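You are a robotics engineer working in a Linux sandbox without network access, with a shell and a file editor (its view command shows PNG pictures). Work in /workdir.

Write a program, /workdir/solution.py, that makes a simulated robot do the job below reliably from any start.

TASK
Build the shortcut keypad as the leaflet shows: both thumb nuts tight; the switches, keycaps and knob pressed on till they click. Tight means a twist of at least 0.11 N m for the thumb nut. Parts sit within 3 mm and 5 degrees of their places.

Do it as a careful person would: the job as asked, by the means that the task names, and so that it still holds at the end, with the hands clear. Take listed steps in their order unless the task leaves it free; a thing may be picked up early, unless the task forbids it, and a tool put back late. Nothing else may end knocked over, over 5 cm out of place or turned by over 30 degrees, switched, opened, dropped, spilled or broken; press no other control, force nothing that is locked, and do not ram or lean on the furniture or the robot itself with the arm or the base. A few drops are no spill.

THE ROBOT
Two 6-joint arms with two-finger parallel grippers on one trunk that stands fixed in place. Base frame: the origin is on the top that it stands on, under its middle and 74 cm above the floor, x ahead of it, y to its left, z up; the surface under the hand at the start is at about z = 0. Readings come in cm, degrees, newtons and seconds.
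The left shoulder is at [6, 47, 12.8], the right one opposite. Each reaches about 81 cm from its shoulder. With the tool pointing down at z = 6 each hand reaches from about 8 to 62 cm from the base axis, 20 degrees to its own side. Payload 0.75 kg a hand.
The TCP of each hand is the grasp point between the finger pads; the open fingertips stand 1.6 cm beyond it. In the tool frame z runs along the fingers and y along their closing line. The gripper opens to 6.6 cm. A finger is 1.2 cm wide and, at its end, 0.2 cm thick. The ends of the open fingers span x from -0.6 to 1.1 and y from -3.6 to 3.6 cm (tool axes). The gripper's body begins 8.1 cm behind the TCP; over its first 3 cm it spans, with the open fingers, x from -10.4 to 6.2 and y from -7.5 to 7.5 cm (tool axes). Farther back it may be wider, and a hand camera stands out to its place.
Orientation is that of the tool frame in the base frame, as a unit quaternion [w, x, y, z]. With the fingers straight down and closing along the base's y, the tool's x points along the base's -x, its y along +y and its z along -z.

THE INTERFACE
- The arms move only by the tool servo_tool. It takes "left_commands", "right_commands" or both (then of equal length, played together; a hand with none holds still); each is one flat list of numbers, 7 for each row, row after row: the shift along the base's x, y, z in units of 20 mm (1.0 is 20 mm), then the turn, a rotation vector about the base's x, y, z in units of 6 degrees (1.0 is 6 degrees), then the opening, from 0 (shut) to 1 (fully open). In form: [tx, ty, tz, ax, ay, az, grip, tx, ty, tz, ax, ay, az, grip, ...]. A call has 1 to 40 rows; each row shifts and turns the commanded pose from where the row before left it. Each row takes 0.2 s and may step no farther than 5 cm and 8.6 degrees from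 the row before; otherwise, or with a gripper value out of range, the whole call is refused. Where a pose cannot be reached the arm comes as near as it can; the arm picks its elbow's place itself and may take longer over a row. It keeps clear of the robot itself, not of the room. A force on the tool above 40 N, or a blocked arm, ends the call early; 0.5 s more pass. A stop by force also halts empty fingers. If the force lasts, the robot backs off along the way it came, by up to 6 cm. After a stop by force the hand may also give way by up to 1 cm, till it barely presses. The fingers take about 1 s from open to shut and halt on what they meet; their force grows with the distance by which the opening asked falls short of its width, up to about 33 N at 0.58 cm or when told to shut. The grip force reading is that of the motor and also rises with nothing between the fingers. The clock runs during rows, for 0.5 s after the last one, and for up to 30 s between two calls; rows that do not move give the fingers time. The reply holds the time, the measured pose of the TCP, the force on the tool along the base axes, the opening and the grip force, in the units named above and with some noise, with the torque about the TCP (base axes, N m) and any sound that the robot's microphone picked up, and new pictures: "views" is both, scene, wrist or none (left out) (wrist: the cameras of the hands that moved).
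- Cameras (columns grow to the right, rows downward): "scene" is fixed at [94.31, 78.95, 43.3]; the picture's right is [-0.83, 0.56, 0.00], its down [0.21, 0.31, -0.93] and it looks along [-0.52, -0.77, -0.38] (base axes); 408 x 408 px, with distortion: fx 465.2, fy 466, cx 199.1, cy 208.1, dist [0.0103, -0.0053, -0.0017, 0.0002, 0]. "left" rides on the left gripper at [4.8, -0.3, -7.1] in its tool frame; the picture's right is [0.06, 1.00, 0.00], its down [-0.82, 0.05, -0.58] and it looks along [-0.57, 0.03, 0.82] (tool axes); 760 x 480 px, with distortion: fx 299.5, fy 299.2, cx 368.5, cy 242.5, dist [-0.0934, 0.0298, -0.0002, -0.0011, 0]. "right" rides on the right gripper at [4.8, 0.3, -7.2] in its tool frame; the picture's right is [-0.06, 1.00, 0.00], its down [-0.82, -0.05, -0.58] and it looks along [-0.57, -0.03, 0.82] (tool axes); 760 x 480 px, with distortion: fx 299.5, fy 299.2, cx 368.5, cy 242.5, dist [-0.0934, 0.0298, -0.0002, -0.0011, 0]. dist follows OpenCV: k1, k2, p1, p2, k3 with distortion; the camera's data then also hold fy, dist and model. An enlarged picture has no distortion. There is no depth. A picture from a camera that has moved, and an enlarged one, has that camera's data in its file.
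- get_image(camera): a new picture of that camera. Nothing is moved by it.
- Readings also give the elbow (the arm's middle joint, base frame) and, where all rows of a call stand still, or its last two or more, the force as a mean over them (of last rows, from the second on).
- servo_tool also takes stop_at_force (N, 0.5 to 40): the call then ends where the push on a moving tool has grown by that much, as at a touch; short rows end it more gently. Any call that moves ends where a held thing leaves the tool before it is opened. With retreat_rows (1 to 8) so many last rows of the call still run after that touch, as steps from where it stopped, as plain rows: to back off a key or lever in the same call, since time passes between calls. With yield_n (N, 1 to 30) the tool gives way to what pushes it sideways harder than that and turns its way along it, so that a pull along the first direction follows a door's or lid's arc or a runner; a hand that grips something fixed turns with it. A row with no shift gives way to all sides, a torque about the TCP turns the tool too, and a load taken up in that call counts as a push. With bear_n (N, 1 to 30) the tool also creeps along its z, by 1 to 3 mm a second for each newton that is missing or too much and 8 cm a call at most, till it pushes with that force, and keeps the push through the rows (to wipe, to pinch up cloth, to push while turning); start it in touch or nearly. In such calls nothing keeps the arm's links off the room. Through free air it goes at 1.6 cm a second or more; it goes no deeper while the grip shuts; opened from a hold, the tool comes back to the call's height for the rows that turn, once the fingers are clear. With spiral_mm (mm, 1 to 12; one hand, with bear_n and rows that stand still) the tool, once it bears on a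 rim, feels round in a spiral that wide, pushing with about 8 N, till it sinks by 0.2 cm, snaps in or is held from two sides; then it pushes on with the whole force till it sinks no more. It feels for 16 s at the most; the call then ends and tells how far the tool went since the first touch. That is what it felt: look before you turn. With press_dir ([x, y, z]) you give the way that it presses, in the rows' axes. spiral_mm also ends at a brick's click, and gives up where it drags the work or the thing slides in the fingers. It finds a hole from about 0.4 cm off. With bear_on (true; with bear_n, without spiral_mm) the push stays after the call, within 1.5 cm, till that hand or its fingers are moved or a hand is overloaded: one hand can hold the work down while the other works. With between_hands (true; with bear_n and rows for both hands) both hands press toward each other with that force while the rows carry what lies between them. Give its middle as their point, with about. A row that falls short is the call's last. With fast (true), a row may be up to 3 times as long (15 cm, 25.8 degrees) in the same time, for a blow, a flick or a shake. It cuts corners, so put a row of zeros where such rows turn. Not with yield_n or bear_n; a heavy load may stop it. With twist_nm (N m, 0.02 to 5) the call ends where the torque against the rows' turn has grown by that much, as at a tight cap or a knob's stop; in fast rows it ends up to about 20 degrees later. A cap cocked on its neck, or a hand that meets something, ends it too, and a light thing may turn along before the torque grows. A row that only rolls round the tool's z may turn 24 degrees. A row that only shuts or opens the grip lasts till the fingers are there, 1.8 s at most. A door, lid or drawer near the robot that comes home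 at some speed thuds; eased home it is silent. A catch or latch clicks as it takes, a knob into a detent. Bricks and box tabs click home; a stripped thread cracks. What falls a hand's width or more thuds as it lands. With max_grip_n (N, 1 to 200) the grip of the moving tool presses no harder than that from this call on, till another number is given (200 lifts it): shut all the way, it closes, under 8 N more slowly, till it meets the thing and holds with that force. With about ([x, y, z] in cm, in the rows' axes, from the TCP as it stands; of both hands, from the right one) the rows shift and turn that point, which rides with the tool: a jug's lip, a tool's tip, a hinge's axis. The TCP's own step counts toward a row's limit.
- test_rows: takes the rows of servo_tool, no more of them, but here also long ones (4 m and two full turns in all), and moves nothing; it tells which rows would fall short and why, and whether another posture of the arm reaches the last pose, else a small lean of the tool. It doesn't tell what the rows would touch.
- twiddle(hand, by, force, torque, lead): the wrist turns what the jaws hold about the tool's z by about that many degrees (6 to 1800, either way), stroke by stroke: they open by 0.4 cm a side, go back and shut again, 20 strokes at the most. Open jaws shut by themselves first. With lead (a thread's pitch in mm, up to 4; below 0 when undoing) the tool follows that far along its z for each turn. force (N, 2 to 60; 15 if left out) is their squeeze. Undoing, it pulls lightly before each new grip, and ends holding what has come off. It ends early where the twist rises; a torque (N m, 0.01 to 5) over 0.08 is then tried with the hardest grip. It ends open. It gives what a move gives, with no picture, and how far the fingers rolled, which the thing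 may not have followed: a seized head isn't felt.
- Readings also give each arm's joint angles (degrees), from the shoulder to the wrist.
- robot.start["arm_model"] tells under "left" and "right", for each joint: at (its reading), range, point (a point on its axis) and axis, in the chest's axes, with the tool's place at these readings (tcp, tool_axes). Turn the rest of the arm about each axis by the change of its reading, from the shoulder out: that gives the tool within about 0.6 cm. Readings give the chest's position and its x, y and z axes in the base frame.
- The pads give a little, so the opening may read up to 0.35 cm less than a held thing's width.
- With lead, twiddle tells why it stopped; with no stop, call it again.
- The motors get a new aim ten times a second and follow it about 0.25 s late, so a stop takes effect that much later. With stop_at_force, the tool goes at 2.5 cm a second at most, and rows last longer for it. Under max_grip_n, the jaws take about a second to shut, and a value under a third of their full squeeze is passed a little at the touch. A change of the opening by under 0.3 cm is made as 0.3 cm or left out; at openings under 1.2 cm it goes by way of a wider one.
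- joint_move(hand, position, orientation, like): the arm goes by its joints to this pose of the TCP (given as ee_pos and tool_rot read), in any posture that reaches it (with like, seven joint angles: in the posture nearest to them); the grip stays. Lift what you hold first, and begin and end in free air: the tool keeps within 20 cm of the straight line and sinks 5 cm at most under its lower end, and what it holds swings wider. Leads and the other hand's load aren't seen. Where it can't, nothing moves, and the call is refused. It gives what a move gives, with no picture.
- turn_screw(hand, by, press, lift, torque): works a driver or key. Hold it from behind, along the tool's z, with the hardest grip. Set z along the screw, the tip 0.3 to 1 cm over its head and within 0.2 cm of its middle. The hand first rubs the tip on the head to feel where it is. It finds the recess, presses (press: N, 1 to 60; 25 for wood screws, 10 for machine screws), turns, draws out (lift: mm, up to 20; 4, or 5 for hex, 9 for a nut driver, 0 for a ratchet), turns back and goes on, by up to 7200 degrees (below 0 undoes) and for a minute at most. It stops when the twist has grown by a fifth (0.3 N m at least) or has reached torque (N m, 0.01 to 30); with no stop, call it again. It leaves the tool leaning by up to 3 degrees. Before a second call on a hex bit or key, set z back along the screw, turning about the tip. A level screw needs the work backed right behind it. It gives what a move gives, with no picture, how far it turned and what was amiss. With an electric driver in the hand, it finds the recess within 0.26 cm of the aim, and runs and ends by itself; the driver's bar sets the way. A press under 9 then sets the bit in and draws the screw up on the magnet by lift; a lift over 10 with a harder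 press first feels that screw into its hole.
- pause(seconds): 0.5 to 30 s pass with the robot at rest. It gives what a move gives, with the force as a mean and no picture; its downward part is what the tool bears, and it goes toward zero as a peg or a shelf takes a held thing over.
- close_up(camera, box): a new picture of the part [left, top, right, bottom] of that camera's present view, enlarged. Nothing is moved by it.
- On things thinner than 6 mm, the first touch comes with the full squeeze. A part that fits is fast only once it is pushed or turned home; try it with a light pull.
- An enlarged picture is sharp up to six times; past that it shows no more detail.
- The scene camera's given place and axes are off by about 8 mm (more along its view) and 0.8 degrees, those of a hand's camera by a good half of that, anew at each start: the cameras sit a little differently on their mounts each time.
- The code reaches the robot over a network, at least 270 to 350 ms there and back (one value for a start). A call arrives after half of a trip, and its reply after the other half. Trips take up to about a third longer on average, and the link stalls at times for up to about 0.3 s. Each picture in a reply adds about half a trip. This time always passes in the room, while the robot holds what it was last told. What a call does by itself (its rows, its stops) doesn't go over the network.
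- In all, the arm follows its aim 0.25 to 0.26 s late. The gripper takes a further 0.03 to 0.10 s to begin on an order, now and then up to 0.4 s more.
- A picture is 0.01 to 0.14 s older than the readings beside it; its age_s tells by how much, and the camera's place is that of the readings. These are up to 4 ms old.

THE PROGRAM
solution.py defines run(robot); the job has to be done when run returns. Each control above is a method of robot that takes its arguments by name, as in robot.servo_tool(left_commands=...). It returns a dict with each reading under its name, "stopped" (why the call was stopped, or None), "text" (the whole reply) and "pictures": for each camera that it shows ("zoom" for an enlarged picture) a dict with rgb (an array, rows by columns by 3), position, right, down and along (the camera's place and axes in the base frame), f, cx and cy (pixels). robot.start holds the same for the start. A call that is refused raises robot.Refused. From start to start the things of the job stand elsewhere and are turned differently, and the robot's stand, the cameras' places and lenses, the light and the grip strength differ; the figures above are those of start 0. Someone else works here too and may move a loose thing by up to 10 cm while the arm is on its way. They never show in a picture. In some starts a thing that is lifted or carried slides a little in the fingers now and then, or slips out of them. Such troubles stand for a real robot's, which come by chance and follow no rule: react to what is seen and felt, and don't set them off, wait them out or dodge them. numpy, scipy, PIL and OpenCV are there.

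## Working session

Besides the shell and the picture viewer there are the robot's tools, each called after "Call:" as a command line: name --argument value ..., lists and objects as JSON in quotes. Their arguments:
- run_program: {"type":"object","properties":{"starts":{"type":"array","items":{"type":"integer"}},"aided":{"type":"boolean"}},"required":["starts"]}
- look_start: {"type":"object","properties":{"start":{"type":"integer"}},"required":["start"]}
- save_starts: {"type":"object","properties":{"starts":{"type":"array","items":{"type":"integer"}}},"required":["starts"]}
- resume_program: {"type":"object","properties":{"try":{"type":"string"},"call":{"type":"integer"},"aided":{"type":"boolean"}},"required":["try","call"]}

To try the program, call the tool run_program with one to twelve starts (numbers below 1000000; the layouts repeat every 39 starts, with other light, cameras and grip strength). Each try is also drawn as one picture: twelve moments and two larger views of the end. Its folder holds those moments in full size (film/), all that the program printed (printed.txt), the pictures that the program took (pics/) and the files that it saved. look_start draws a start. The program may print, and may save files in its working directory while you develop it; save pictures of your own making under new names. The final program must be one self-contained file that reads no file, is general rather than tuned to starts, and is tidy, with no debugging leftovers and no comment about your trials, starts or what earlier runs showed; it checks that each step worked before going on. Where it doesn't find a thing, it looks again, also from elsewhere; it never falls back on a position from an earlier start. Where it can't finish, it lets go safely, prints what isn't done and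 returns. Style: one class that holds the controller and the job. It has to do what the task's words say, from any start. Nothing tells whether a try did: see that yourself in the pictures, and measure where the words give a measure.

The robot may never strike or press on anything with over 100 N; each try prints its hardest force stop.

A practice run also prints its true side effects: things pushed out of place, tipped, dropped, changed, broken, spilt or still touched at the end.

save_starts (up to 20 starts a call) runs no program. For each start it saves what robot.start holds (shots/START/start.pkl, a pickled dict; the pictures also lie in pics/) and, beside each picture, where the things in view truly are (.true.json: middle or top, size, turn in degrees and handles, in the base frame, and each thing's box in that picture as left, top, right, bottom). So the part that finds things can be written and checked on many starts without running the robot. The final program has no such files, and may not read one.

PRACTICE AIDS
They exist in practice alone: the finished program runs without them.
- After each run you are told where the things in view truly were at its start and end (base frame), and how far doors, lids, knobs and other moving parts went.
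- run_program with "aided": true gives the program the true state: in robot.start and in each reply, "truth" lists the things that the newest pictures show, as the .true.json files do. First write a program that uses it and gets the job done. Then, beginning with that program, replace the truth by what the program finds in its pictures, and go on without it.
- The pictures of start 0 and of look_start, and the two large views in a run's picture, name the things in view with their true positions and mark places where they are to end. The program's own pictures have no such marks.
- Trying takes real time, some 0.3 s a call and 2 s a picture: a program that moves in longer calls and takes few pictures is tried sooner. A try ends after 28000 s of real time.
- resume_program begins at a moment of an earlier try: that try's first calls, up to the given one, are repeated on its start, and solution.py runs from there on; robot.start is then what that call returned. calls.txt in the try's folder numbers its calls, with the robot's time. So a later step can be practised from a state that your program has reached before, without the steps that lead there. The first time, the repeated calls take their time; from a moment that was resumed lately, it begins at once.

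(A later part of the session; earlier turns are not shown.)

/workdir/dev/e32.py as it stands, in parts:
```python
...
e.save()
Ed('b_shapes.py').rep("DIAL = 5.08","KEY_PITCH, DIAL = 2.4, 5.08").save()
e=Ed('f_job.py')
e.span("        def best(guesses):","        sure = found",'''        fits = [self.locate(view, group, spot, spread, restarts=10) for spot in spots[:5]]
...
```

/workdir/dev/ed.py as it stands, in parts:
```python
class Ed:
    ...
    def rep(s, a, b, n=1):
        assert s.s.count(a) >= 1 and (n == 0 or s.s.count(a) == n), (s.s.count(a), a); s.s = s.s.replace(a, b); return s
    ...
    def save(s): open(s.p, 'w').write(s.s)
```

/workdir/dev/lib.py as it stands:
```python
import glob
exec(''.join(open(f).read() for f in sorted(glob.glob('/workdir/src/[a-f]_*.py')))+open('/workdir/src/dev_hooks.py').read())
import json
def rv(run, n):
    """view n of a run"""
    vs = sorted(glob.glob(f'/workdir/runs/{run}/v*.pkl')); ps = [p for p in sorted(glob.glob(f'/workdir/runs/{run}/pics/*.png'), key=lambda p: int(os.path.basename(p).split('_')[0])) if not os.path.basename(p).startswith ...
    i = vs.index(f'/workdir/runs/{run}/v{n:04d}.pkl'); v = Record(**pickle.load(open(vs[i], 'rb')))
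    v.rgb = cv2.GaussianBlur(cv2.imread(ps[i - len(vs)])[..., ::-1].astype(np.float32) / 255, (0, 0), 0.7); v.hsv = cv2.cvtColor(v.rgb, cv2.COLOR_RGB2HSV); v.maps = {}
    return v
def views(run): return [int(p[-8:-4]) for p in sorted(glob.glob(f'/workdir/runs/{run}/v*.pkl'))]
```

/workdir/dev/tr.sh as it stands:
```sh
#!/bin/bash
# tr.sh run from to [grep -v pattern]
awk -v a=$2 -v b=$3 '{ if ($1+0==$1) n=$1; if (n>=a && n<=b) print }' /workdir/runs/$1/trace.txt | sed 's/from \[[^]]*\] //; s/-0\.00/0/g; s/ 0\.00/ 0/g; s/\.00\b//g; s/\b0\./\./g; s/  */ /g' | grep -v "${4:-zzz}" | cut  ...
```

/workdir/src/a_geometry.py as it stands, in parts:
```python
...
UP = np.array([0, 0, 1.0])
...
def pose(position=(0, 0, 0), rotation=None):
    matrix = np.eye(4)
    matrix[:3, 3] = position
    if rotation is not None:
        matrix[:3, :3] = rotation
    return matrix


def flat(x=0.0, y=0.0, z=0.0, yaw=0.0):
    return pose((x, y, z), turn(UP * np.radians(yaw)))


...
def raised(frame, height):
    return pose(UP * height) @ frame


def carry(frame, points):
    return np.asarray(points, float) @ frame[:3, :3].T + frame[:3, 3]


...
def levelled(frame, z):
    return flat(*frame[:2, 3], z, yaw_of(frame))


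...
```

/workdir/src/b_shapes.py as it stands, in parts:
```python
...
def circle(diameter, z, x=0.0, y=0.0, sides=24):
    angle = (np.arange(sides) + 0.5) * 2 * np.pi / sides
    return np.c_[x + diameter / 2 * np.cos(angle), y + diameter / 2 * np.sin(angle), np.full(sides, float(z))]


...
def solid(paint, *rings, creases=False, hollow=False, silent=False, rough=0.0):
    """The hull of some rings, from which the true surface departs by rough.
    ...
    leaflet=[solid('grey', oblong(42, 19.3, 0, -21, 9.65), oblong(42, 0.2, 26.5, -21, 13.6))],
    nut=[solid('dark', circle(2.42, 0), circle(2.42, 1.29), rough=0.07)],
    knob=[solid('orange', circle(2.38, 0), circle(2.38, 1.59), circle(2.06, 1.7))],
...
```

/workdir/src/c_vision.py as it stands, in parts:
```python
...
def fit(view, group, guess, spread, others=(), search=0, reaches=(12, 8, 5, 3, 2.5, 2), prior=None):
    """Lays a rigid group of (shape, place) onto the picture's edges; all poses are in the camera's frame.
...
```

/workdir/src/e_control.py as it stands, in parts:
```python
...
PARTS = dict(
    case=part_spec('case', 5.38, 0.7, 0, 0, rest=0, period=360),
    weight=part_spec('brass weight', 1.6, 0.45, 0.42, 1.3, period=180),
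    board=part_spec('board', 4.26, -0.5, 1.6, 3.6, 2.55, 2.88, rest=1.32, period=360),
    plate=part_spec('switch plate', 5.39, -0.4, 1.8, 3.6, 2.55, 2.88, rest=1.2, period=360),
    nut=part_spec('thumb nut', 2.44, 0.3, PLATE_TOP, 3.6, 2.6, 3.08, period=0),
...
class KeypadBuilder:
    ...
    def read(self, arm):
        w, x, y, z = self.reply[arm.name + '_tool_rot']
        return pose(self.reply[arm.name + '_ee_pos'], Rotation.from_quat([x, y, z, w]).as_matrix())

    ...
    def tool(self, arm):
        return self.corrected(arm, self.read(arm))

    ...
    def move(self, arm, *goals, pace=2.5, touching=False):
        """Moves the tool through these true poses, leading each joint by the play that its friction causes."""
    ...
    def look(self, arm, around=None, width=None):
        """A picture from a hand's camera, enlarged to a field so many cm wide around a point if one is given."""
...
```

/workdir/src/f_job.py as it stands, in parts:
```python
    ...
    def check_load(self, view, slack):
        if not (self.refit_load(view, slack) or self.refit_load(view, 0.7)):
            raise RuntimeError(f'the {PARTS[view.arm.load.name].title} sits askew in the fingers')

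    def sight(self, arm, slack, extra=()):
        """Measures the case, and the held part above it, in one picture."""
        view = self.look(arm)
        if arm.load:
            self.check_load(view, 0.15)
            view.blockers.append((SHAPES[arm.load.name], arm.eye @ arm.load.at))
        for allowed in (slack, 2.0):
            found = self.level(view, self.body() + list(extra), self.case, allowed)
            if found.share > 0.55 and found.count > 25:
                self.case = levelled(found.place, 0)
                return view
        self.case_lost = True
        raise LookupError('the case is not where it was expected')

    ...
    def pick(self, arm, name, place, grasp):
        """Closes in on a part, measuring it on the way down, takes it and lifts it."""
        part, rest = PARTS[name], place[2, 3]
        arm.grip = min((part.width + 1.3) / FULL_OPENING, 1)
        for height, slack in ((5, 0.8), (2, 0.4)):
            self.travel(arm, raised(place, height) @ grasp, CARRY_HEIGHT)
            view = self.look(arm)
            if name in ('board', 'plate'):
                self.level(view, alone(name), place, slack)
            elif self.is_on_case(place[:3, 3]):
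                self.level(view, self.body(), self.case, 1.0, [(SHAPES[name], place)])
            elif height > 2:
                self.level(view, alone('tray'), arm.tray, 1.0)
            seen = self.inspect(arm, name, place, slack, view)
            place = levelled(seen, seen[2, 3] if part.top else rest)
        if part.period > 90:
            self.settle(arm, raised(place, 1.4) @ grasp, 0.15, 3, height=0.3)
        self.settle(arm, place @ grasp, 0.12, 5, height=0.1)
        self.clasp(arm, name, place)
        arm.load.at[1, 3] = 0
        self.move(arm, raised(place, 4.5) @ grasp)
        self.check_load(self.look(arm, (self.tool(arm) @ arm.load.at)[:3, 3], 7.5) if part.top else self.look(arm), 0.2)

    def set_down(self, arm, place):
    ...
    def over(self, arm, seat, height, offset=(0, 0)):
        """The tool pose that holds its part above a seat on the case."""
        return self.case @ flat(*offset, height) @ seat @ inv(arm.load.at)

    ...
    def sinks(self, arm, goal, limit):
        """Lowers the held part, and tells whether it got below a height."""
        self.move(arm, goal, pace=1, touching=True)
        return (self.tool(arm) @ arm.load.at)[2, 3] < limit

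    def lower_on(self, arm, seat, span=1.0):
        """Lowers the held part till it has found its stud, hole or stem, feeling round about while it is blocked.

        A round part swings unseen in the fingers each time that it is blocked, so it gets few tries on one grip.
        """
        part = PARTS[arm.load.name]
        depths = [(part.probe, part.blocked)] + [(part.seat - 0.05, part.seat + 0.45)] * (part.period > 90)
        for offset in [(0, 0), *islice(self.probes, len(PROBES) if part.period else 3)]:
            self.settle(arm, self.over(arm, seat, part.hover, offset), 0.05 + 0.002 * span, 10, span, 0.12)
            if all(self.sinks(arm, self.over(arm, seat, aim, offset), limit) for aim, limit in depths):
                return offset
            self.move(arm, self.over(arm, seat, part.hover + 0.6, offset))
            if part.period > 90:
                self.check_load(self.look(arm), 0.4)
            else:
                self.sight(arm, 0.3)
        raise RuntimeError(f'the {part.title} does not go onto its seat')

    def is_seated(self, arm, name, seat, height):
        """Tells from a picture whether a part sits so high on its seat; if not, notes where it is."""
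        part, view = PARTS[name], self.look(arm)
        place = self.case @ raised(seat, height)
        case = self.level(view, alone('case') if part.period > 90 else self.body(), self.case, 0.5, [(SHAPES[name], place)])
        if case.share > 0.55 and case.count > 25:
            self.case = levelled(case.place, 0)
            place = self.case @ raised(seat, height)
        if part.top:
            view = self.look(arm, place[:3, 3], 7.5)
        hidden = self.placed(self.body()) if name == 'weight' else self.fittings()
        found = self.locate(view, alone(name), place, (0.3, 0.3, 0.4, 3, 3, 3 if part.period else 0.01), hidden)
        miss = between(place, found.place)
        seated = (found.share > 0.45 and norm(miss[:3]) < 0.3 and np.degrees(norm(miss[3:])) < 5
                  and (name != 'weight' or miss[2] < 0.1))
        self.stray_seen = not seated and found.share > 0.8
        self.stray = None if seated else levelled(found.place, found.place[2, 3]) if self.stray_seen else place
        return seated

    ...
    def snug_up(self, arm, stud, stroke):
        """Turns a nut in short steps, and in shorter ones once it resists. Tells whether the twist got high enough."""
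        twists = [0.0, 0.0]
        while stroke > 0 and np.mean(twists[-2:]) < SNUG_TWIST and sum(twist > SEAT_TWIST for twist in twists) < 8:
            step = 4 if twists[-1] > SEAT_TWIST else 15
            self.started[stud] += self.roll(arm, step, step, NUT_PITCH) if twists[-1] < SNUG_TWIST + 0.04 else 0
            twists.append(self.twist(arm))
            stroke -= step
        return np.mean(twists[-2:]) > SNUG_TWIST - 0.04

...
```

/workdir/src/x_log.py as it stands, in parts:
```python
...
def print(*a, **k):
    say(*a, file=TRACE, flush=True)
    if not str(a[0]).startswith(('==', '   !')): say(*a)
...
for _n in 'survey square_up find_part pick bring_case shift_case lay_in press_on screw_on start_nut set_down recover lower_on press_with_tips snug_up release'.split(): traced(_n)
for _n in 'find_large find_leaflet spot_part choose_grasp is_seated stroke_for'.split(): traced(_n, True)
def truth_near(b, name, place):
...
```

```bash
cd /workdir; W=170 dev/tr.sh 031_start4 218 246 "level" | sed 's/{.*float64(\([0-9]*\).*/\1/' | cut -c1-170; python3 - <<'E'
import pickle
L=pickle.load(open('/workdir/runs/031_start4/log.pkl','rb'))
for i in range(232,248):
    n,k,r=L[i]
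    print(i+1,n,r.get('left_moment'),r.get('left_contact_force'),r.get('left_joint angles'),[ (t['name'],t['centre'],t['yaw']) for t in r.get('truth',[]) if 'case' in t['name']] if isinstance(r.get('truth'),list) else '')
E
```

```text
 218 470.9 > roll 15 15.3 [39.95 4.11 4.47 -.63 .09 8.82] twist .047 F [-6.9, 9.7, 2.6] op 2.22 1870
 219 472.1 > roll 15 14.9 [39.96 4.10 4.46 -.69 .01 -6.21] twist .054 F [-1.1, 1.2, 4.4] op 2.22 1885
 220 473.2 > roll 15 14.9 [39.97 4.08 4.42 -.69 -.01 -21.01] twist .030 F [9.4, -11.6, 11.8] op 2.22 1900
 221 474.2 > roll 15 15.1 [39.93 4.05 4.42 -.79 .17 -36.15] twist .012 F [5.3, -6.0, 5.8] op 2.22 1915
 222 475.3 > roll 15 15.0 [39.87 4.04 4.41 -.77 .12 -51.20] twist .054 F [-7.0, 8.3, 1.3] op 2.22 1930
 223 476.4 > roll 15 14.9 [39.83 4.01 4.40 -.73 .21 -66.14] twist .038 F [.7, -2.4, 8.2] op 2.22 1945
 224 477.5 > roll 15 15.0 [39.79 3.98 4.39 -.68 .20 -81.22] twist .057 F [1.0, -2.0, 6.7] op 2.22 1960
 225 478.6 > roll 15 15.0 [39.74 3.98 4.39 -.67 .22 -96.24] twist .045 F [-.3, -.9, 6.9] op 2.22 1975
 226 479.7 > roll 15 15.2 [39.67 4.02 4.39 -.58 .37 -111.50] twist .050 F [-1.5, .4, 8.6] op 2.22 1990
 227 480.7 > roll 15 14.8 [39.63 4.05 4.38 -.54 .39 -126.16] twist .031 F [2.1, -3.7, 9.3] op 2.22 2006
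 228 481.9 > roll 15 15.1 [39.61 4.06 4.34 -.51 .47 -141.31] twist .070 F [2.3, -4.8, 12.1] op 2.22 2020
 229 483.0 > roll 15 14.8 [39.59 4.10 4.33 -.38 .62 -156.20] twist .085 F [.6, -1.4, 10.3] op 2.22 2035
 230 484.1 > roll 15 14.9 [39.59 4.11 4.33 -.33 .45 -171.16] twist .068 F [-5.6, 6.8, 6.4] op 2.22 2050
 231 485.2 > roll 15 15.2 [39.61 4.14 4.32 -.21 .56 173.69] twist .056 F [-5.4, 6.7, 6.6] op 2.22 2065
 232 486.3 > roll 15 15.0 [39.63 4.19 4.33 -.25 .49 158.79] twist .064 F [-1.5, 2.0, 10.0] op 2.22 2080
 233 487.8 stroke_for left (8.60,.50) -> (98.08,300)
 234 489.9 > mv l [39.75 4.08 4.90 -.52 .20 158.08] err [.04 .02 .16 -.29 -.29 -.01] F [3.2, -4.4, .8] sp 3.5
 235 493.4 > roll -300 -299.2 [39.69 4.13 5.23 -.64 .22 97.32] twist .025 F [1.2, -2.8, -.1] op 3.63 2095
 236 493.4 . fit case+plate+nut [42.26 -4.03 .01 -.04 -.01 103.04] share .99 n 121 true [42.2, -4.7, 1.6] 102.0 0 d [.06 .67]
 237 496.1 > st l [39.82 4.32 4.50 0 0 98.08] True (-.1 1.2 1.1 -.0) F [-.7, .9, -1.5] sp 3.6
 238 497.6 clasp nut 2.38 F [5.8, -7.6, 2.4]
 239 499.6 > mv l [39.83 4.40 4.41 -.52 .15 98.05] err [0 0 .19 -.08 -.09 .16] F [2.3, -1.4, 8.3] sp 3.8
 239 499.6 snug_up left (8.60,.50) 300
 240 500.7 > roll 15 14.5 [39.89 4.40 4.60 -.70 .17 83.76] twist .042 F [2.8, -2.2, 6.8] op 2.38 2095
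 241 501.8 > roll 15 14.7 [39.92 4.39 4.60 -.84 .03 69.06] twist .126 F [4.9, -3.6, 7.1] op 2.38 2110
 242 502.9 > roll 15 15.3 [39.87 4.30 4.58 -1.05 .26 53.82] twist .130 F [4.9, -5.8, 7.4] op 2.38 2124
 243 503.9 > roll 15 15.0 [39.76 4.16 4.59 -1.26 .33 38.81] twist .108 F [1.4, -4.6, 5.3] op 2.38 2140
 244 505.0 > roll 15 14.5 [39.59 3.99 4.59 -1.46 .28 24.01] twist .246 F [2.5, -5.6, 7.0] op 2.38 2155
 245 506.2 > roll 4 3.7 [39.59 3.99 4.59 -1.35 .37 20.37] twist .308 F [-2.7, .0, 4.7] op 2.38 2169
233 servo_tool [0.28, 0.14, -0.01] [2.6, -2.4, 3.0] [50.5, 44.5, 0.0, 56.2, 3.7, 79.7, -151.7] [('keypad case', [42.2, -4.7, 1.6], 102.0)]
234 servo_tool [0.25, 0.13, -0.05] [3.2, -4.4, 0.8] [50.5, 43.8, 0.0, 56.0, 3.6, 80.3, -151.7] [('keypad case', [42.2, -4.7, 1.6], 102.0)]
235 servo_tool [0.17, 0.15, 0.01] [1.2, -2.8, -0.1] [50.5, 43.8, 0.0, 55.7, 3.9, 80.9, 147.5] [('keypad case', [42.2, -4.7, 1.6], 102.0)]
236 get_image None None None [('keypad case', [42.2, -4.7, 1.6], 102.0)]
237 servo_tool [0.07, 0.12, 0.01] [-0.7, 0.9, -1.5] [50.2, 43.8, 0.0, 56.8, 3.7, 79.9, 148.1] [('keypad case', [42.2, -4.7, 1.6], 102.0)]
238 servo_tool [0.32, 0.11, 0.0] [5.8, -7.6, 2.4] [50.2, 43.8, 0.0, 56.8, 3.7, 79.8, 148.1] [('keypad case', [42.2, -4.7, 1.6], 102.0)]
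239 servo_tool [0.24, -0.07, -0.01] [2.3, -1.4, 8.3] [50.2, 43.7, 0.0, 57.1, 3.8, 79.5, 148.1] [('keypad case', [42.2, -4.7, 1.6], 102.0)]
240 servo_tool [0.23, 0.24, 0.02] [2.8, -2.2, 6.8] [50.1, 43.7, 0.0, 57.1, 3.8, 79.4, 133.6] [('keypad case', [42.2, -4.7, 1.6], 102.0)]
241 servo_tool [0.27, 0.3, 0.1] [4.9, -3.6, 7.1] [50.1, 43.7, 0.0, 57.0, 3.9, 79.4, 118.9] [('keypad case', [42.2, -4.7, 1.6], 102.0)]
242 servo_tool [0.34, 0.25, 0.1] [4.9, -5.8, 7.4] [50.1, 43.7, 0.0, 57.1, 4.1, 79.3, 103.6] [('keypad case', [40.7, -5.0, 1.6], 93.0)]
243 servo_tool [0.27, 0.05, 0.09] [1.4, -4.6, 5.3] [50.2, 43.7, 0.0, 57.1, 4.4, 79.2, 88.6] [('keypad case', [38.9, -5.2, 1.6], 82.0)]
244 servo_tool [0.17, 0.13, 0.23] [2.5, -5.6, 7.0] [50.4, 43.7, 0.0, 57.1, 4.5, 79.1, 74.1] [('keypad case', [36.8, -4.9, 1.6], 69.0)]
245 servo_tool [-0.16, -0.03, 0.32] [-2.7, 0.0, 4.7] [50.4, 43.7, 0.0, 57.1, 4.5, 79.1, 70.4] [('keypad case', [36.8, -4.9, 1.6], 69.0)]
246 servo_tool [0.22, 0.2, 0.01] [2.3, -3.3, 3.0] [50.3, 44.0, 0.0, 57.4, 4.1, 79.3, 68.9] [('keypad case', [36.8, -4.9, 1.6], 69.0)]
247 servo_tool [0.04, -0.06, 0.02] [-1.4, 0.7, -1.9] [50.2, 42.6, 0.0, 52.1, 4.2, 86.1, 69.3] [('keypad case', [36.8, -4.9, 1.6], 69.0)]
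248 get_image None None None [('keypad case', [36.8, -4.9, 1.6], 69.0)]
```

```bash
cd /workdir/dev; cat > t41.py <<'E'
import pickle,re,glob,sys,numpy as np
for p in sorted(glob.glob(f'/workdir/runs/{sys.argv[1]}*/')):
    L=pickle.load(open(p+'log.pkl','rb')); T=open(p+'trace.txt').read().split('\n')
    def th(n,name,near=None):
        r=L[n-1]
        if r is None: return None
        t=r[2].get('truth'); t=t['things'] if isinstance(t,dict) else t or []
        c=[x for x in t if name in x['name']]
        return c[0] if c else None
    cur=[]
    for l in T:
        if 'snug_up' in l: cur=[]; arm=l.split()[3]
        if '> roll' in l:
            m=re.search(r'^ *(\d+) .*roll (\S+) (\S+) \[(.*?)\] twist (\S+) F \[(.*?)\]',l); n=int(m[1]); c=th(n,'keypad case')
            cur.append((float(m[2]),float(m[5]),float(m[6].split(',')[2]),c['yaw'] if c else np.nan))
        if re.search(r'is_seated \w+ nut .* 2.30 ',l):
            k=next((i for i,c in enumerate(cur) if c[1]>.1),0); k=max(min(k-1,len(cur)-5),0)
            print(p.split('/')[-2][9:],arm[0],' '.join('%d:%.2f/%.0fN/%.0f'%c for c in cur[k:]),l.split()[-1])
E
python3 t41.py 031; python3 t41.py 030
```

```text
13 l 15:0.08/9N/77 15:0.14/8N/72 4:0.18/6N/70 4:0.21/8N/67 4:0.30/9N/67 True
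13 r 15:0.18/11N/69 4:0.25/11N/69 4:0.37/13N/69 True
14 l 15:0.02/8N/81 15:0.11/8N/81 15:0.17/6N/80 4:0.21/4N/77 4:0.14/7N/74 4:0.18/9N/70 4:0.20/12N/69 4:0.27/11N/69 True
14 r 15:0.04/5N/63 15:0.08/9N/63 15:0.18/5N/63 4:0.21/5N/63 4:0.28/6N/63 True
16 l 15:-0.00/4N/79 15:-0.00/3N/79 15:0.11/2N/79 15:0.20/0N/79 4:0.29/1N/77 True
16 r 15:0.04/6N/92 15:0.12/8N/92 15:0.06/6N/92 15:0.21/6N/89 4:0.27/6N/88 True
2 l 15:0.04/5N/98 15:0.16/13N/98 4:0.23/14N/98 4:0.11/4N/95 15:0.21/6N/81 4:0.25/8N/81 4:0.29/5N/81 True
2 l 15:0.02/6N/93 15:0.05/5N/93 15:0.18/7N/93 4:0.25/6N/93 4:0.33/7N/92 True
20 l 15:0.06/7N/104 15:0.10/7N/104 15:0.18/3N/100 4:0.22/4N/99 4:0.27/4N/97 False
20 l 15:0.30/4N/88 True
20 r 15:0.06/8N/85 15:0.19/5N/85 4:0.21/8N/85 4:0.19/7N/85 4:0.34/6N/85 True
27 l 15:0.09/10N/91 15:0.04/9N/91 15:0.08/11N/91 15:0.10/8N/86 15:0.34/6N/79 True
27 r 15:0.08/8N/83 15:0.24/14N/83 4:0.30/14N/83 True
3 l 15:0.02/7N/81 15:0.06/5N/80 15:0.15/5N/74 4:0.02/9N/74 15:0.28/4N/74 True
3 r 15:0.15/12N/77 4:0.19/10N/77 4:0.19/11N/77 4:0.24/7N/77 4:0.34/7N/77 True
4 l 15:0.04/7N/102 15:0.13/7N/102 15:0.13/7N/93 15:0.11/5N/82 15:0.25/7N/69 4:0.31/5N/69 True
4 r 15:0.16/8N/75 4:0.22/7N/75 4:0.34/6N/75 True
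6 l 15:-0.01/12N/100 15:0.13/3N/100 4:0.06/12N/96 15:0.07/2N/89 15:0.21/9N/76 4:0.25/9N/76 False
6 l 15:0.32/4N/76 True
6 r 15:0.10/8N/88 15:0.02/10N/88 15:0.07/8N/88 15:-0.03/8N/88 15:0.08/8N/88 15:0.01/9N/88 15:0.02/8N/88 15:0.01/8N/88 15:0.04/7N/88 15:0.05/5N/88 15:0.06/6N/88 15:0.01/3N/88 15:0.01/2N/88 15:0.06/2N/88 15:0.21/3N/88 4:0.26/9N/88 True
8 l 15:0.04/6N/94 15:0.19/6N/94 4:0.21/9N/94 4:0.28/8N/94 True
8 r 15:0.04/6N/91 15:0.17/9N/90 4:0.14/3N/90 4:0.24/2N/90 4:0.24/3N/90 True
0 l 15:0.01/4N/114 15:0.06/12N/114 15:0.09/8N/114 15:0.25/5N/114 4:0.30/11N/114 True
0 l 15:0.12/5N/94 15:0.13/4N/94 4:0.09/10N/94 15:0.32/8N/94 True
13 l 15:0.01/3N/83 15:0.05/1N/83 15:0.07/1N/83 15:0.21/5N/83 4:0.26/8N/83 True
16 l 15:0.03/3N/77 15:0.03/7N/77 15:0.11/7N/77 15:0.22/4N/72 4:0.25/3N/72 True
35 l 15:0.06/8N/115 15:0.14/3N/115 4:0.13/3N/115 4:0.16/3N/115 4:0.32/12N/115 True
35 l 15:0.17/10N/110 4:0.11/7N/110 15:0.23/5N/110 4:0.24/6N/110 True
4 l 15:0.07/7N/97 15:0.12/1N/97 15:0.21/3N/97 4:0.23/10N/97 4:0.28/5N/97 True
```

```bash
cd /workdir/dev; cat > t42.py <<'E'
import pickle,re,glob,sys,numpy as np
part=sys.argv[2]; TN=dict(nut='thumb nut',knob='volume knob',switch='key switch')
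for p in sorted(glob.glob(f'/workdir/runs/{sys.argv[1]}*/')):
    L=pickle.load(open(p+'log.pkl','rb')); T=open(p+'trace.txt').read().split('\n')
    def th(n,name):
        t=L[n-1][2].get('truth'); t=t['things'] if isinstance(t,dict) else t or []
        return [x for x in t if name in x['name']]
    held=None; on=False
    for i,l in enumerate(T):
        if ' pick ' in l: held=l.split()[4]; tilt=l.split('[')[2].split()[4]; on=False
        if ' lower_on ' in l: on=held==part; seat=np.array(l.split('[')[1].split()[:2],float)
        if ' release ' in l or 'recover' in l: on=False
        if on and '> mv' in l and '> st' in T[i-1]:
            n=int(l.split()[0]); o=''
            for k in (n-1,n):
                c=th(k,'keypad case')[0]; y=np.radians(c['yaw']); R=np.array([[np.cos(y),np.sin(y)],[-np.sin(y),np.cos(y)]])
                ts=[(R@(np.array(t['centre'][:2])-c['centre'][:2])-seat,t) for t in th(k,TN.get(part,part))]
                if not ts: continue
                d,t=min(ts,key=lambda a:np.linalg.norm(a[0])); o+=' | d %5.2f %5.2f zc %.1f tilt %s'%(*d,t['centre'][2],t['tilt'])
            print(p.split('/')[-2][9:],n,l.split()[4],tilt[:2],'z',l.split('load z')[1],'Fz',re.search(r'F \[.*?, .*?, (.*?)\]',l)[1],o)
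E
python3 t42.py 031 nut
```

```text
13 130 l 25 z  2.94 Fz 9.3  | d -0.00  0.05 zc 4.2 tilt 1 | d  0.02 -0.05 zc 3.6 tilt 0
13 275 r -0 z  2.92 Fz 15.6  | d -0.16 -0.09 zc 4.3 tilt 0 | d  0.03 -0.01 zc 3.5 tilt 0
14 137 l 12 z  2.90 Fz 6.8  | d -0.07  0.09 zc 4.1 tilt 1 | d -0.07  0.09 zc 3.6 tilt 0
14 294 r -0 z  2.91 Fz 15.3  | d -0.10  0.12 zc 4.1 tilt 0 | d -0.03 -0.06 zc 3.5 tilt 0
16 157 l 25 z  2.92 Fz 7.9  | d -0.09  0.08 zc 4.1 tilt 1 | d  0.03  0.00 zc 3.6 tilt 0
16 315 r -0 z  2.90 Fz 14.3  | d -0.08  0.06 zc 4.3 tilt 0 | d  0.02  0.05 zc 3.5 tilt 0
2 129 l 12 z  3.27 Fz 12.0  | d -0.00  0.00 zc 3.9 tilt 0 | d -0.00  0.00 zc 3.5 tilt 0
2 135 l 12 z  3.23 Fz 10.7  | d  0.01  0.10 zc 3.9 tilt 1 | d -0.00  0.00 zc 3.6 tilt 0
2 139 l 12 z  3.20 Fz 16.2  | d  0.12  0.19 zc 3.9 tilt 1 | d  0.02 -0.05 zc 3.5 tilt 0
2 143 l 12 z  3.14 Fz 15.3  | d -0.09 -0.13 zc 3.9 tilt 1 | d  0.01  0.10 zc 3.5 tilt 0
2 173 l 12 z  3.30 Fz 12.5  | d -0.10  0.01 zc 4.3 tilt 0 | d -0.21 -0.07 zc 3.9 tilt 0
2 179 l 12 z  2.93 Fz 9.9  | d  0.01  0.10 zc 4.2 tilt 1 | d  0.02 -0.05 zc 3.6 tilt 0
2 324 l 25 z  3.29 Fz 10.9  | d -0.07  0.21 zc 4.1 tilt 0 | d -0.08  0.11 zc 3.8 tilt 1
2 328 l 25 z  3.01 Fz 12.3  | d  0.03  0.20 zc 4.2 tilt 2 | d  0.01 -0.05 zc 3.5 tilt 0
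20 131 l 25 z  3.30 Fz 13.7  | d -0.03 -0.05 zc 4.3 tilt 1 | d -0.45 -0.31 zc 3.9 tilt 0
20 139 l 25 z  3.23 Fz 8.8  | d -0.03 -0.05 zc 4.2 tilt 1 | d -0.23 -0.03 zc 3.9 tilt 1
20 148 l 25 z  2.94 Fz 8.1  | d  0.08  0.05 zc 4.2 tilt 1 | d -0.03 -0.05 zc 3.6 tilt 0
20 318 r -0 z  2.96 Fz 16.7  | d -0.05  0.15 zc 4.2 tilt 0 | d  0.06  0.05 zc 3.5 tilt 0
27 149 l -0 z  3.22 Fz 15.4  | d -0.19 -0.15 zc 4.2 tilt 0 | d -0.29 -0.14 zc 3.9 tilt 3
27 157 l -0 z  2.87 Fz 6.0  | d -0.19 -0.15 zc 4.3 tilt 4 | d  0.01 -0.05 zc 3.6 tilt 0
27 271 l 25 z  2.95 Fz 10.4  | d -0.03 -0.14 zc 4.1 tilt 1 | d -0.05 -0.04 zc 3.6 tilt 0
3 137 l 25 z  2.91 Fz 11.8  | d -0.04  0.09 zc 4.2 tilt 0 | d -0.03 -0.06 zc 3.6 tilt 0
3 282 l 25 z  3.30 Fz 11.4  | d -0.05 -0.04 zc 4.1 tilt 0 | d -0.05 -0.04 zc 3.8 tilt 2
3 288 l 25 z  2.82 Fz 8.6  | d  0.11  0.19 zc 4.4 tilt 2 | d  0.05 -0.02 zc 3.6 tilt 1
4 146 l 25 z  2.94 Fz 10.2  | d -0.08  0.04 zc 4.2 tilt 0 | d  0.02  0.06 zc 3.6 tilt 0
4 314 r -0 z  3.13 Fz 15.8  | d -0.22 -0.14 zc 4.5 tilt 1 | d -0.22 -0.14 zc 3.9 tilt 1
4 319 r -0 z  3.09 Fz 16.8  | d -0.22 -0.14 zc 4.4 tilt 1 | d -0.18 -0.23 zc 3.9 tilt 1
4 326 r -0 z  2.78 Fz 11.4  | d -0.03 -0.06 zc 4.4 tilt 1 | d -0.03 -0.06 zc 3.6 tilt 0
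5 256 l -0 z  3.08 Fz 14.0  | d -0.21 -0.01 zc 4.3 tilt 0 | d -0.41 -0.01 zc 3.9 tilt 7
5 278 l -0 z  2.62 Fz 3.5  | d -0.62  0.08 zc 5.7 tilt 146 | d -0.61 -0.02 zc 4.6 tilt 146
5 306 l -0 z  2.73 Fz 5.6  | d -0.42  0.09 zc 4.8 tilt 150 | d -0.42  0.09 zc 3.9 tilt 150
6 134 l 25 z  3.00 Fz 11.2  | d  0.08  0.05 zc 4.1 tilt 0 | d -0.02  0.05 zc 3.6 tilt 0
6 296 r -0 z  2.86 Fz 10.6  | d -0.14  0.04 zc 4.3 tilt 0 | d -0.04 -0.05 zc 3.6 tilt 0
7 130 l -0 z  2.99 Fz 15.2  | d -0.29 -0.14 zc 4.6 tilt 0 | d -0.49 -0.04 zc 3.9 tilt 2
7 151 l -0 z  2.90 Fz 9.8  | d -0.29 -0.04 zc 5.0 tilt 81 | d -0.39  0.06 zc 4.4 tilt 87
7 172 l -0 z  2.96 Fz 13.7  | d  0.01 -0.05 zc 4.5 tilt 180 | d -0.29 -0.14 zc 3.9 tilt 173
8 141 l 12 z  3.30 Fz 14.0  | d -0.10  0.00 zc 4.2 tilt 0 | d -0.40 -0.20 zc 3.9 tilt 0
8 147 l 12 z  3.24 Fz 12.0  | d -0.20 -0.10 zc 4.2 tilt 1 | d -0.40 -0.20 zc 3.9 tilt 2
8 151 l 12 z  2.92 Fz 10.4  | d  0.00  0.10 zc 4.1 tilt 3 | d  0.00  0.00 zc 3.6 tilt 0
8 303 l 25 z  3.42 Fz 11.0  | d -0.08  0.11 zc 4.0 tilt 0 | d -0.29  0.02 zc 3.9 tilt 1
8 315 l 25 z  3.32 Fz 12.2  | d -0.08  0.11 zc 4.1 tilt 0 | d -0.09  0.01 zc 3.8 tilt 3
8 325 l 25 z  3.06 Fz 6.3  | d  0.13  0.19 zc 4.2 tilt 4 | d  0.01  0.00 zc 3.6 tilt 0
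```

```bash
cd /workdir; W=190 dev/tr.sh 031_start2 112 132 "zzz" | grep -v 'share .[0-5]' | cut -c1-190
```

```text
 112 265.2 . fit tray [49.48 19.30 .08 .11 -.22 88.91] share .85 n 78 true [49.4, 19.1, .6] 88.0 0 d [.08 .20]
 112 265.2 . level [49.45 19.29 0 0 0 88.91] twist [-1.01 -2.08 .03] lift .21
 112 265.2 . fit nut [54.64 18.71 .45 .04 .03 88.75] share 1 n 26 true [54.6, 18.5, 1.1] 88.0 0 d [.04 .21]
 113 268.6 > mv l [54.65 19.37 4.33 -12 .26 88.75] err [-.02 .06 -.06 -.03 -.07 .09] F [1.0, .0, .6] sp 4.1
 114 268.6 . fit nut [54.59 18.70 .45 .03 .02 88.75] share .96 n 25 true [54.6, 18.5, 1.1] 88.0 0 d [-.01 .20]
 115 271.4 > st l [54.60 19.36 2.33 -12 .26 88.75] True (-.5 -.7 .3 -.2) F [4.3, -2.7, 1.0] sp 4.5
 116 272.9 clasp nut 2.38 F [1.2, -.5, 1.2]
 117 275.4 > mv l [54.60 19.36 6.83 -12 .26 88.75] err [-.16 .12 -1.34 .87 .99 .13] F [15.2, -7.3, .7] sp 3.6 load z 3.59
 118 275.4 . held nut True share 1 n 19 moved [0 0 .02 -.02 -.03 0] at [54.39 18.90 3.61 .93 1.07 89.04] true [54.3, 18.7, 4.1] 100.0 1 d [.09 .20]
 119 280.6 > mv l [35.94 4.11 7.88 -12 -1.24 95.55] err [-.02 0 .19 .02 -.06 .17] F [-.7, -.4, -1.5] sp 5.9 load z 6.19
 120 280.6 . held nut True share .94 n 17 moved [-.03 0 -.04 0 -.18 0] at [35.98 3.47 6.15 .20 -.04 95.88] true [35.8, 3.1, 6.5] 118.0 0 d [.18 .37]
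 120 280.6 . fit case+plate [37.37 -4.42 -.13 -.12 .14 96.92] share 1 n 103 true [37.1, -4.8, 1.6] 96.0 0 d [.27 .38]
 120 280.6 . level [37.39 -4.41 0 0 0 96.92] twist [-.82 -2.06 .03] lift .35
 121 283.5 > mv l [35.78 4.72 6.21 -12.15 -1.52 96.75] err [-.17 .09 .04 .12 .29 .21] F [-.4, .5, -2.4] sp 5.6 load z 4.34
 122 283.5 . held nut True share 1 n 18 moved [-.01 0 -.03 0 -.17 0] at [35.68 4.16 4.30 .28 .31 97.13] true [35.5, 3.8, 4.6] 119.0 0 d [.18 .36]
 122 283.5 . fit case+plate [37.37 -4.41 .01 .01 0 96.87] share 1 n 91 true [37.1, -4.8, 1.6] 96.0 0 d [.27 .39]
 122 283.5 . level [37.37 -4.42 0 0 0 96.87] twist [-.83 -2.06 .03] lift .34
 122 283.5 lower_on left [8.60 .50 0 0 0 0]
 128 296.6 > st l [35.77 4.72 5.54 -12.31 -1.53 96.71] True (-.6 .7 -.1 .1) (.2 -.9 -.1 .0) (.2 -1.0 3.9 -.0) (.3 .8 -.5 -.1) (-.4 .8 .0 -.2) (-.3 .3 .4 -.2) F [1.0, -.7, -.7] sp 5.6
 129 298.9 > mv l [35.77 4.72 4.54 -12.31 -1.53 96.71] err [.04 -.01 .66 -.50 -.12 -.19] F [-7.0, 7.6, 12.0] sp 5.6 load z 3.27
 130 300.9 > mv l [35.77 4.72 6.14 -12.31 -1.53 96.71] err [.04 -.01 .07 .06 -.01 -.19] F [-4.1, 5.2, -2.4] sp 5.6 load z 4.27
 131 300.9 . held nut True share .89 n 16 moved [0 0 -.03 .01 -.13 0] at [35.88 4.05 4.24 .18 .01 96.68] true [35.7, 3.6, 4.6] 119.0 1 d [.18 .45]
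 131 300.9 . fit case+plate [37.27 -4.20 0 0 0 96.66] share 1 n 95 true [37.1, -4.6, 1.6] 96.0 0 d [.17 .40]
 131 300.9 . level [37.27 -4.20 0 0 0 96.66] twist [-.82 -2.06 .03] lift .34
```

```bash
cd /workdir/dev; cat > t40.py <<'E'
from lib import *
S=pickle.load(open('nutset.pkl','rb'))
def ev(shape,spread,label,yaws=(0,),show=False):
    R=[]
    for s in S:
        v=Record(**s['v']); v.rgb=s['rgb'].astype(np.float32)/255; v.hsv=cv2.cvtColor(v.rgb,cv2.COLOR_RGB2HSV); v.maps={}
        g=s['P']@flat(0,0,-.1); f=fit(v,[(NUT,np.eye(4))],g,np.array((.6,.3,.6,1,2,.01)),v.blockers[:2],8,(12,8,5,3,2.5,2))
        if shape is not NUT:
            f=max((fit(v,[(shape,np.eye(4))],f.pose@flat(yaw=y),np.array(spread),v.blockers[:2],0,(3,2.5,2)) for y in yaws),key=lambda f:f.share)
        rel=inv(s['C'])@f.pose; P=f.pose; ang=np.degrees(np.arccos(abs(P[:3,2]@P[:3,3]/norm(P[:3,3]))))
        e=s['tr']-carry(rel,(0,0,.7))
        R.append((ang,*e,f.share,f.count))
        if show: print(s['run'][9:],s['n'],'%.0f %.2f n%d'%(ang,e[2],f.count),end=' | ')
    R=np.array(R); print()
    for lo,hi in((0,8),(8,20),(20,40)):
        m=(R[:,0]>=lo)&(R[:,0]<hi)
        print(label,lo,hi,m.sum(),'mean',R[m,1:].mean(0),'sd',R[m,1:4].std(0))
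NUT=[solid('dark',circle(2.43,.4),circle(2.43,1.4),rough=.07)]
ev(NUT,None,'simple',show=True)
E
python3 t40.py
```

```text
0 212 26 -0.03 n34 | 0 214 26 -0.03 n34 | 0 224 26 -0.04 n34 | 0 228 27 -0.05 n34 | 0 371 5 0.02 n34 | 0 373 5 0.02 n34 | 13 130 4 0.04 n26 | 13 132 4 0.03 n26 | 13 136 4 0.04 n26 | 13 143 4 -0.03 n26 | 13 329 4 -0.07 n20 | 16 131 4 0.05 n26 | 16 133 4 -0.02 n26 | 16 322 3 -0.21 n25 | 35 153 2 -0.19 n35 | 35 155 2 -0.12 n35 | 35 159 2 0.42 n35 | 35 305 2 -0.05 n34 | 35 307 2 -0.03 n34 | 4 155 3 -0.05 n34 | 4 157 3 0.02 n34 | 4 278 3 -0.08 n26 | 4 296 24 -0.05 n25 | 4 298 24 -0.02 n23 | 13 122 3 0.06 n28 | 13 124 3 0.04 n28 | 13 250 4 -0.01 n25 | 13 267 26 -0.02 n33 | 13 269 26 -0.13 n32 | 14 129 14 0.06 n35 | 14 131 14 0.21 n36 | 14 270 2 0.01 n29 | 14 289 24 -0.05 n32 | 14 291 24 -0.20 n31 | 16 148 4 -0.02 n26 | 16 150 4 0.00 n26 | 16 292 3 -0.04 n27 | 16 310 25 0.04 n22 | 16 312 25 -0.00 n23 | 2 120 13 -0.18 n18 | 2 122 13 -0.06 n18 | 2 131 13 0.00 n17 | 2 137 13 -0.05 n17 | 2 141 13 -0.05 n18 | 2 145 13 -0.05 n17 | 2 163 14 0.06 n17 | 2 165 14 0.07 n17 | 2 175 14 0.05 n17 | 2 314 3 -0.02 n34 | 2 316 3 -0.04 n34 | 2 326 3 -0.04 n34 | 20 125 3 0.04 n35 | 20 127 3 0.11 n35 | 20 133 3 0.12 n35 | 20 141 3 0.04 n35 | 20 293 3 -0.04 n32 | 20 313 26 -0.10 n20 | 20 315 26 -0.02 n17 | 27 143 27 0.02 n23 | 27 145 27 0.00 n23 | 27 151 28 -0.02 n23 | 27 265 4 -0.03 n35 | 27 267 4 -0.04 n35 | 3 132 2 0.01 n23 | 3 134 2 -0.04 n23 | 3 273 2 -0.08 n18 | 3 275 2 -0.08 n18 | 3 284 2 0.22 n18 | 4 141 3 0.05 n33 | 4 143 3 0.03 n33 | 4 286 3 -0.11 n30 | 4 306 25 0.12 n22 | 4 308 25 0.11 n20 | 4 316 25 0.06 n21 | 4 321 25 0.05 n20 | 5 248 30 0.01 n22 | 5 250 30 -0.01 n22 | 6 130 2 0.02 n31 | 6 132 2 0.02 n31 | 6 275 2 -0.06 n31 | 6 292 24 0.02 n21 | 6 294 24 0.05 n20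 | 7 125 25 0.12 n22 | 7 127 25 0.15 n22 | 8 137 13 -0.08 n34 | 8 139 13 0.05 n35 | 8 143 13 0.00 n33 | 8 149 13 -0.07 n34 | 8 290 2 -0.07 n32 | 8 292 2 -0.14 n33 | 8 305 2 -0.09 n33 | 8 317 2 -0.15 n32 | 
simple 0 8 50 mean [-0.02  0.01 -0.01  0.97 29.76] sd [0.06 0.08 0.1 ]
simple 8 20 15 mean [-0.07 -0.01 -0.    0.99 24.2 ] sd [0.05 0.04 0.09]
simple 20 40 27 mean [-0.04 -0.04 -0.    0.97 25.  ] sd [0.05 0.1  0.08]
```

```bash
cd /workdir/dev; cat ed.py; python3 - <<'E'
from ed import Ed
Ed('b_shapes.py').rep("nut=[solid('dark', circle(2.42, 0), circle(2.42, 1.29), rough=0.07)],","nut=[solid('dark', circle(2.43, 0.4), circle(2.43, 1.4), rough=0.07)],").save()
e=Ed('f_job.py')
e.rep('''    def sight(self, arm, slack, extra=()):
        """Measures the case, and the held part above it, in one picture."""
        view = self.look(arm)
        if arm.load:
            self.check_load(view, 0.15)
            view.blockers''','''    def check_load_closely(self, arm):
        self.check_load(self.look(arm, carry(self.tool(arm) @ arm.load.at, UP * 0.7), 7.5), 0.3)

    def sight(self, arm, slack, extra=()):
        """Measures the case, and the held part above it."""
        if arm.load and not PARTS[arm.load.name].period:
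            self.check_load_closely(arm)
        view = self.look(arm)
        if arm.load:
            if PARTS[arm.load.name].period:
                self.check_load(view, 0.15)
            view.blockers''')
e.rep('''        self.check_load(self.look(arm, (self.tool(arm) @ arm.load.at)[:3, 3], 7.5) if part.top else self.look(arm), 0.2)
''','''        if part.period > 90:
            self.check_load(self.look(arm), 0.2)
        else:
            self.check_load_closely(arm)
''')
e.rep('''    def lower_on(self''','''    def is_centred(self, arm, seat):
        """Whether a picture confirms that the held part has sunk onto its seat and not beside it."""
        self.sight(arm, 0.3)
        x, y, z = (inv(self.case @ seat) @ self.tool(arm) @ arm.load.at)[:3, 3]
        return np.hypot(x, y) < 0.2 and z < PARTS[arm.load.name].blocked + 0.05

    def lower_on(self''')
e.rep('''            if all(self.sinks(arm, self.over(arm, seat, aim, offset), limit) for aim, limit in depths):
''','''            sunk = all(self.sinks(arm, self.over(arm, seat, aim, offset), limit) for aim, limit in depths)
            if sunk and (part.period or self.is_centred(arm, seat)):
''')
e.rep('''        twists = [0.0, 0.0]
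''','''        self.move(arm, raised(self.tool(arm), -0.55), touching=True)
        twists = [0.0, 0.0]
''')
e.rep('''        if case.share > 0.55 and case.count > 25:
            self.case = levelled(case.place, 0)
            place = self.case @ raised(seat, height)
        if part.top:''','''        self.case_lost = case.share < 0.55 or case.count < 25
        if not self.case_lost:
            self.case = levelled(case.place, 0)
            place = self.case @ raised(seat, height)
        if part.period <= 90:''')
e.save()
E
sed -i "s/'find_large find_leaflet spot_part choose_grasp is_seated stroke_for'/'find_large find_leaflet spot_part choose_grasp is_seated stroke_for is_centred'/" ../src/x_log.py
grep -h "is_seated" -B4 ../runs/031_*/trace.txt | grep "fit case" | awk '{for(i=1;i<=NF;i++) if($i=="share") print $4, $(i+1), $(i+3)}' | awk '$2<0.7 || $3<40' | sort | uniq -c | head -20
W=190 ./tr.sh 031_start4 678 712 "share .[0-5]\|level" | cut -c1-190
```

```text
class Ed:
    def __init__(s, name): s.p = '/workdir/src/' + name; s.s = open(s.p).read()
    def rep(s, a, b, n=1):
        assert s.s.count(a) >= 1 and (n == 0 or s.s.count(a) == n), (s.s.count(a), a); s.s = s.s.replace(a, b); return s
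    def span(s, a, b, new):
        i = s.s.index(a); j = s.s.index(b, i + 1); s.s = s.s[:i] + new + s.s[j:]; return s
    def save(s): open(s.p, 'w').write(s.s)
      1 fit 0.04 11
      1 fit 0.04 12
      1 fit 0.04 15
      1 fit 0.05 16
      1 fit 0.05 18
      1 fit 0.07 30
      2 fit 0.08 3
      1 fit 0.08 4
      3 fit 0.09 3
      1 fit 0.11 5
      1 fit 0.12 3
      1 fit 0.23 23
      1 fit 0.23 3
      2 fit 0.25 3
      1 fit 0.25 6
      1 fit 0.30 3
      1 fit 0.31 4
      1 fit 0.51 102
      1 fit 0.53 82
      1 fit 0.57 81
 678 1359.3 > mv l [23.04 27.48 7.20 .35 .19 -1.23] err [-.05 -.01 .10 -.12 0 0] F [.5, -.6, .5] sp 5.1
 679 1361.4 > mv l [22.99 27.47 8.80 .23 .19 -1.23] err [-.05 -.01 -.04 0 0 0] F [2.4, -3.4, .7] sp 5.1
 680 1361.4 . fit case+plate+jaws [28.02 27.28 .01 .03 .02 -1.40] share .99 n 149 true [28.2, 26.7, 1.6] -3.0 0 d [-.18 .58]
 681 1361.4 . fit red [22.64 27.43 3.01 -.08 .66 -1.33] share .99 n 281 true [22.9, 27.0, 3.5] -3.0 0 d [-.26 .43]
 681 1361.4 is_seated left red [-5.40 0 0 0 0 0] 2.98 -> True
== state 681 before yellow 10 t 1361.4
 681 1361.4 bring_case 3
 681 1361.4 press_on yellow -3
 681 1361.4 find_part left yellow
 682 1368.4 > mv l [51.31 17.01 16.39 -20 0 90] err [.06 .18 -.47 .20 .29 .07] F [3.3, -.4, 1.4] sp 3.7
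 683 1368.4 . fit tray [51.24 18.95 .31 -.77 .22 92.13] share .98 n 170 true [51.3, 18.8, .6] 92.0 0 d [-.06 .15]
 683 1368.4 . fit yellow [45 11.44 .46 -.02 .03 92.82] share .95 n 38 true [44.9, 11.1, 1.0] 92.0 0 d [.10 .34]
 683 1368.4 spot_part view yellow [51.30 19.15 .45] 22 -> [44.99 11.44 .45 0 0 92.82]
 683 1368.4 choose_grasp left yellow [44.99 11.44 .45 0 0 92.82] ([25.02 27.35 2.98 0 0 -1.40],[25.02 27.35 6 0 0 -1.40]) -> [.33 0 1.85 0 0 0]
 683 1368.4 pick left yellow [44.99 11.44 .45 0 0 92.82] [.33 0 1.85 0 0 0]
 684 1373.0 > mv l [44.98 11.77 7.30 0 0 92.82] err [-.07 -.03 0 -.07 0 -.10] F [.8, -1.4, .9] sp 4.8
 685 1373.0 . fit tray [51.11 19.41 -.09 .21 .17 92.86] share .96 n 147 true [51.3, 18.8, .6] 92.0 0 d [-.19 .61]
 685 1373.0 . fit yellow [44.91 11.58 .42 .07 .05 92.86] share 1 n 53 true [44.9, 11.1, 1.0] 92.0 0 d [.01 .48]
 686 1373.0 . fit yellow [44.89 11.57 .45 -.40 -.22 92.86] share .99 n 314 true [44.9, 11.1, 1.0] 92.0 0 d [-.01 .47]
 687 1377.0 > mv l [44.87 11.90 4.30 0 0 92.86] err [-.10 .03 .13 -.04 -.08 .02] F [-4.2, 3.6, -.3] sp 5.7
 688 1377.0 . fit yellow [44.90 11.58 .38 .15 -.02 93.38] share 1 n 55 true [44.9, 11.1, 1.0] 92.0 0 d [0 .48]
 689 1377.0 . fit yellow [44.89 11.59 .38 -.24 -.32 93.14] share .97 n 280 true [44.9, 11.1, 1.0] 92.0 0 d [-.01 .49]
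 690 1380.4 > st l [44.87 11.92 2.23 0 0 93.14] True (-1.2 .1 -.4 .1) F [-9.3, 8.8, -2.0] sp 6.1
 691 1382.1 clasp yellow 1.76 F [-2.3, 1.7, .8]
 692 1384.6 > mv l [44.87 11.92 6.73 0 0 93.14] err [-.05 .04 -.90 .42 .57 .17] F [8.8, -8.1, .6] sp 5.1 load z 3.99
 693 1384.6 . held yellow True share .67 n 238 moved [0 .01 0 -.40 .19 .13] at [44.81 11.60 3.99 .13 .25 93.45] true [44.9, 11.1, 4.6] 92.0 1 d [-.09 .50]
 ! 694 servo_tool 1389.5 stopped in row 15 (left hand): the held thing left the tool; the commanded pose is now the measured one {'heard': 'thud', 'stopped in row 15 (left hand)': 'the held 
Setback with the yellow keycap: the left hand was stopped (stopped in row 15 (left hand): the held thing left the tool; the commanded pose is now the measured one).
 694 1389.5 recover
 694 1389.5 release left 2
 696 1393.5 > mv l [32.16 21.97 10.30 -.27 -.76 30.87] err [.38 -.16 1.05 -1.08 -1.24 -.02] F [3.8, -2.6, 1.0] sp 3.7
 697 1395.6 > mv l [32.54 21.81 11.35 -1.34 -2 30.85] err [.03 .01 0 -.11 -.03 -.01] F [.2, -1.0, -.6] sp 4.3
 697 1395.6 bring_case 3
 697 1395.6 press_on yellow -3
 697 1395.6 find_part left yellow
 698 1399.9 > mv l [31.88 19.68 16.39 -20 0 90] err [-.05 .07 -.03 -.61 -.51 .03] F [-1.6, -.5, -1.3] sp 5.1
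 699 1399.9 spot_part view yellow [31.88 21.82 2.30] 15 -> None
 699 1399.9 . fit yellow [38.83 17.16 .22 -.02 .02 95.55] share .72 n 29 true [38.8, 16.8, .6] 5.0 0 d [.03 .36]
 699 1399.9 spot_part view yellow [31.88 21.82 .20] 15 -> [38.89 17.16 0 0 0 95.55]
 699 1399.9 choose_grasp left yellow [38.89 17.16 0 0 0 95.55] ([25.02 27.35 2.98 0 0 -1.40],[25.02 27.35 6 0 0 -1.40]) -> [.33 0 1.85 0 0 0]
 699 1399.9 pick left yellow [38.89 17.16 0 0 0 95.55] [.33 0 1.85 0 0 0]
 700 1404.6 > mv l [38.86 17.48 6.85 0 0 95.55] err [-.06 .12 -.31 -.23 .77 .42] F [-2.3, 2.2, -1.3] sp 5.4
 701 1404.6 . fit tray [51.12 19.45 .01 .04 .01 93.37] share 1 n 72 true [51.3, 18.8, .6] 92.0 0 d [-.18 .65]
 701 1404.6 . fit yellow [38.71 17.24 -.01 .05 -.07 96.91] share 1 n 59 true [38.8, 16.8, .6] 5.0 0 d [-.09 .44]
 702 1404.6 . fit yellow [38.68 17.27 -.04 -.39 -.62 96.72] share .75 n 281 true [38.8, 16.8, .6] 5.0 0 d [-.12 .47]
 703 1408.2 > mv l [38.64 17.60 3.81 0 0 96.72] err [.17 -.04 -.07 -.10 -.06 -.02] F [2.2, -1.9, -.5] sp 3.5
 704 1408.2 . fit yellow [38.70 17.29 -.02 .11 -.12 97.17] share .97 n 59 true [38.8, 16.8, .6] 5.0 0 d [-.10 .49]
 705 1408.2 . fit yellow [38.68 17.32 -.07 -.31 -.32 96.90] share .72 n 241 true [38.8, 16.8, .6] 5.0 0 d [-.12 .52]
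 710 1420.0 > st l [38.64 17.64 1.78 0 0 96.90] False (2.7 -3.4 9.6 .1) (2.7 -3.4 9.4 .2) (2.7 -3.4 9.4 .2) (2.9 -3.4 9.3 .1) (3.0 -3.4 9.4 .1) F [-3.2, .7, 16.0] sp 2.5
 711 1421.7 clasp yellow .0 F [3.0, -3.1, 14.7]
Setback with the yellow keycap: the fingers missed the yellow keycap.
 711 1421.7 recover
 711 1421.7 release left 2
```

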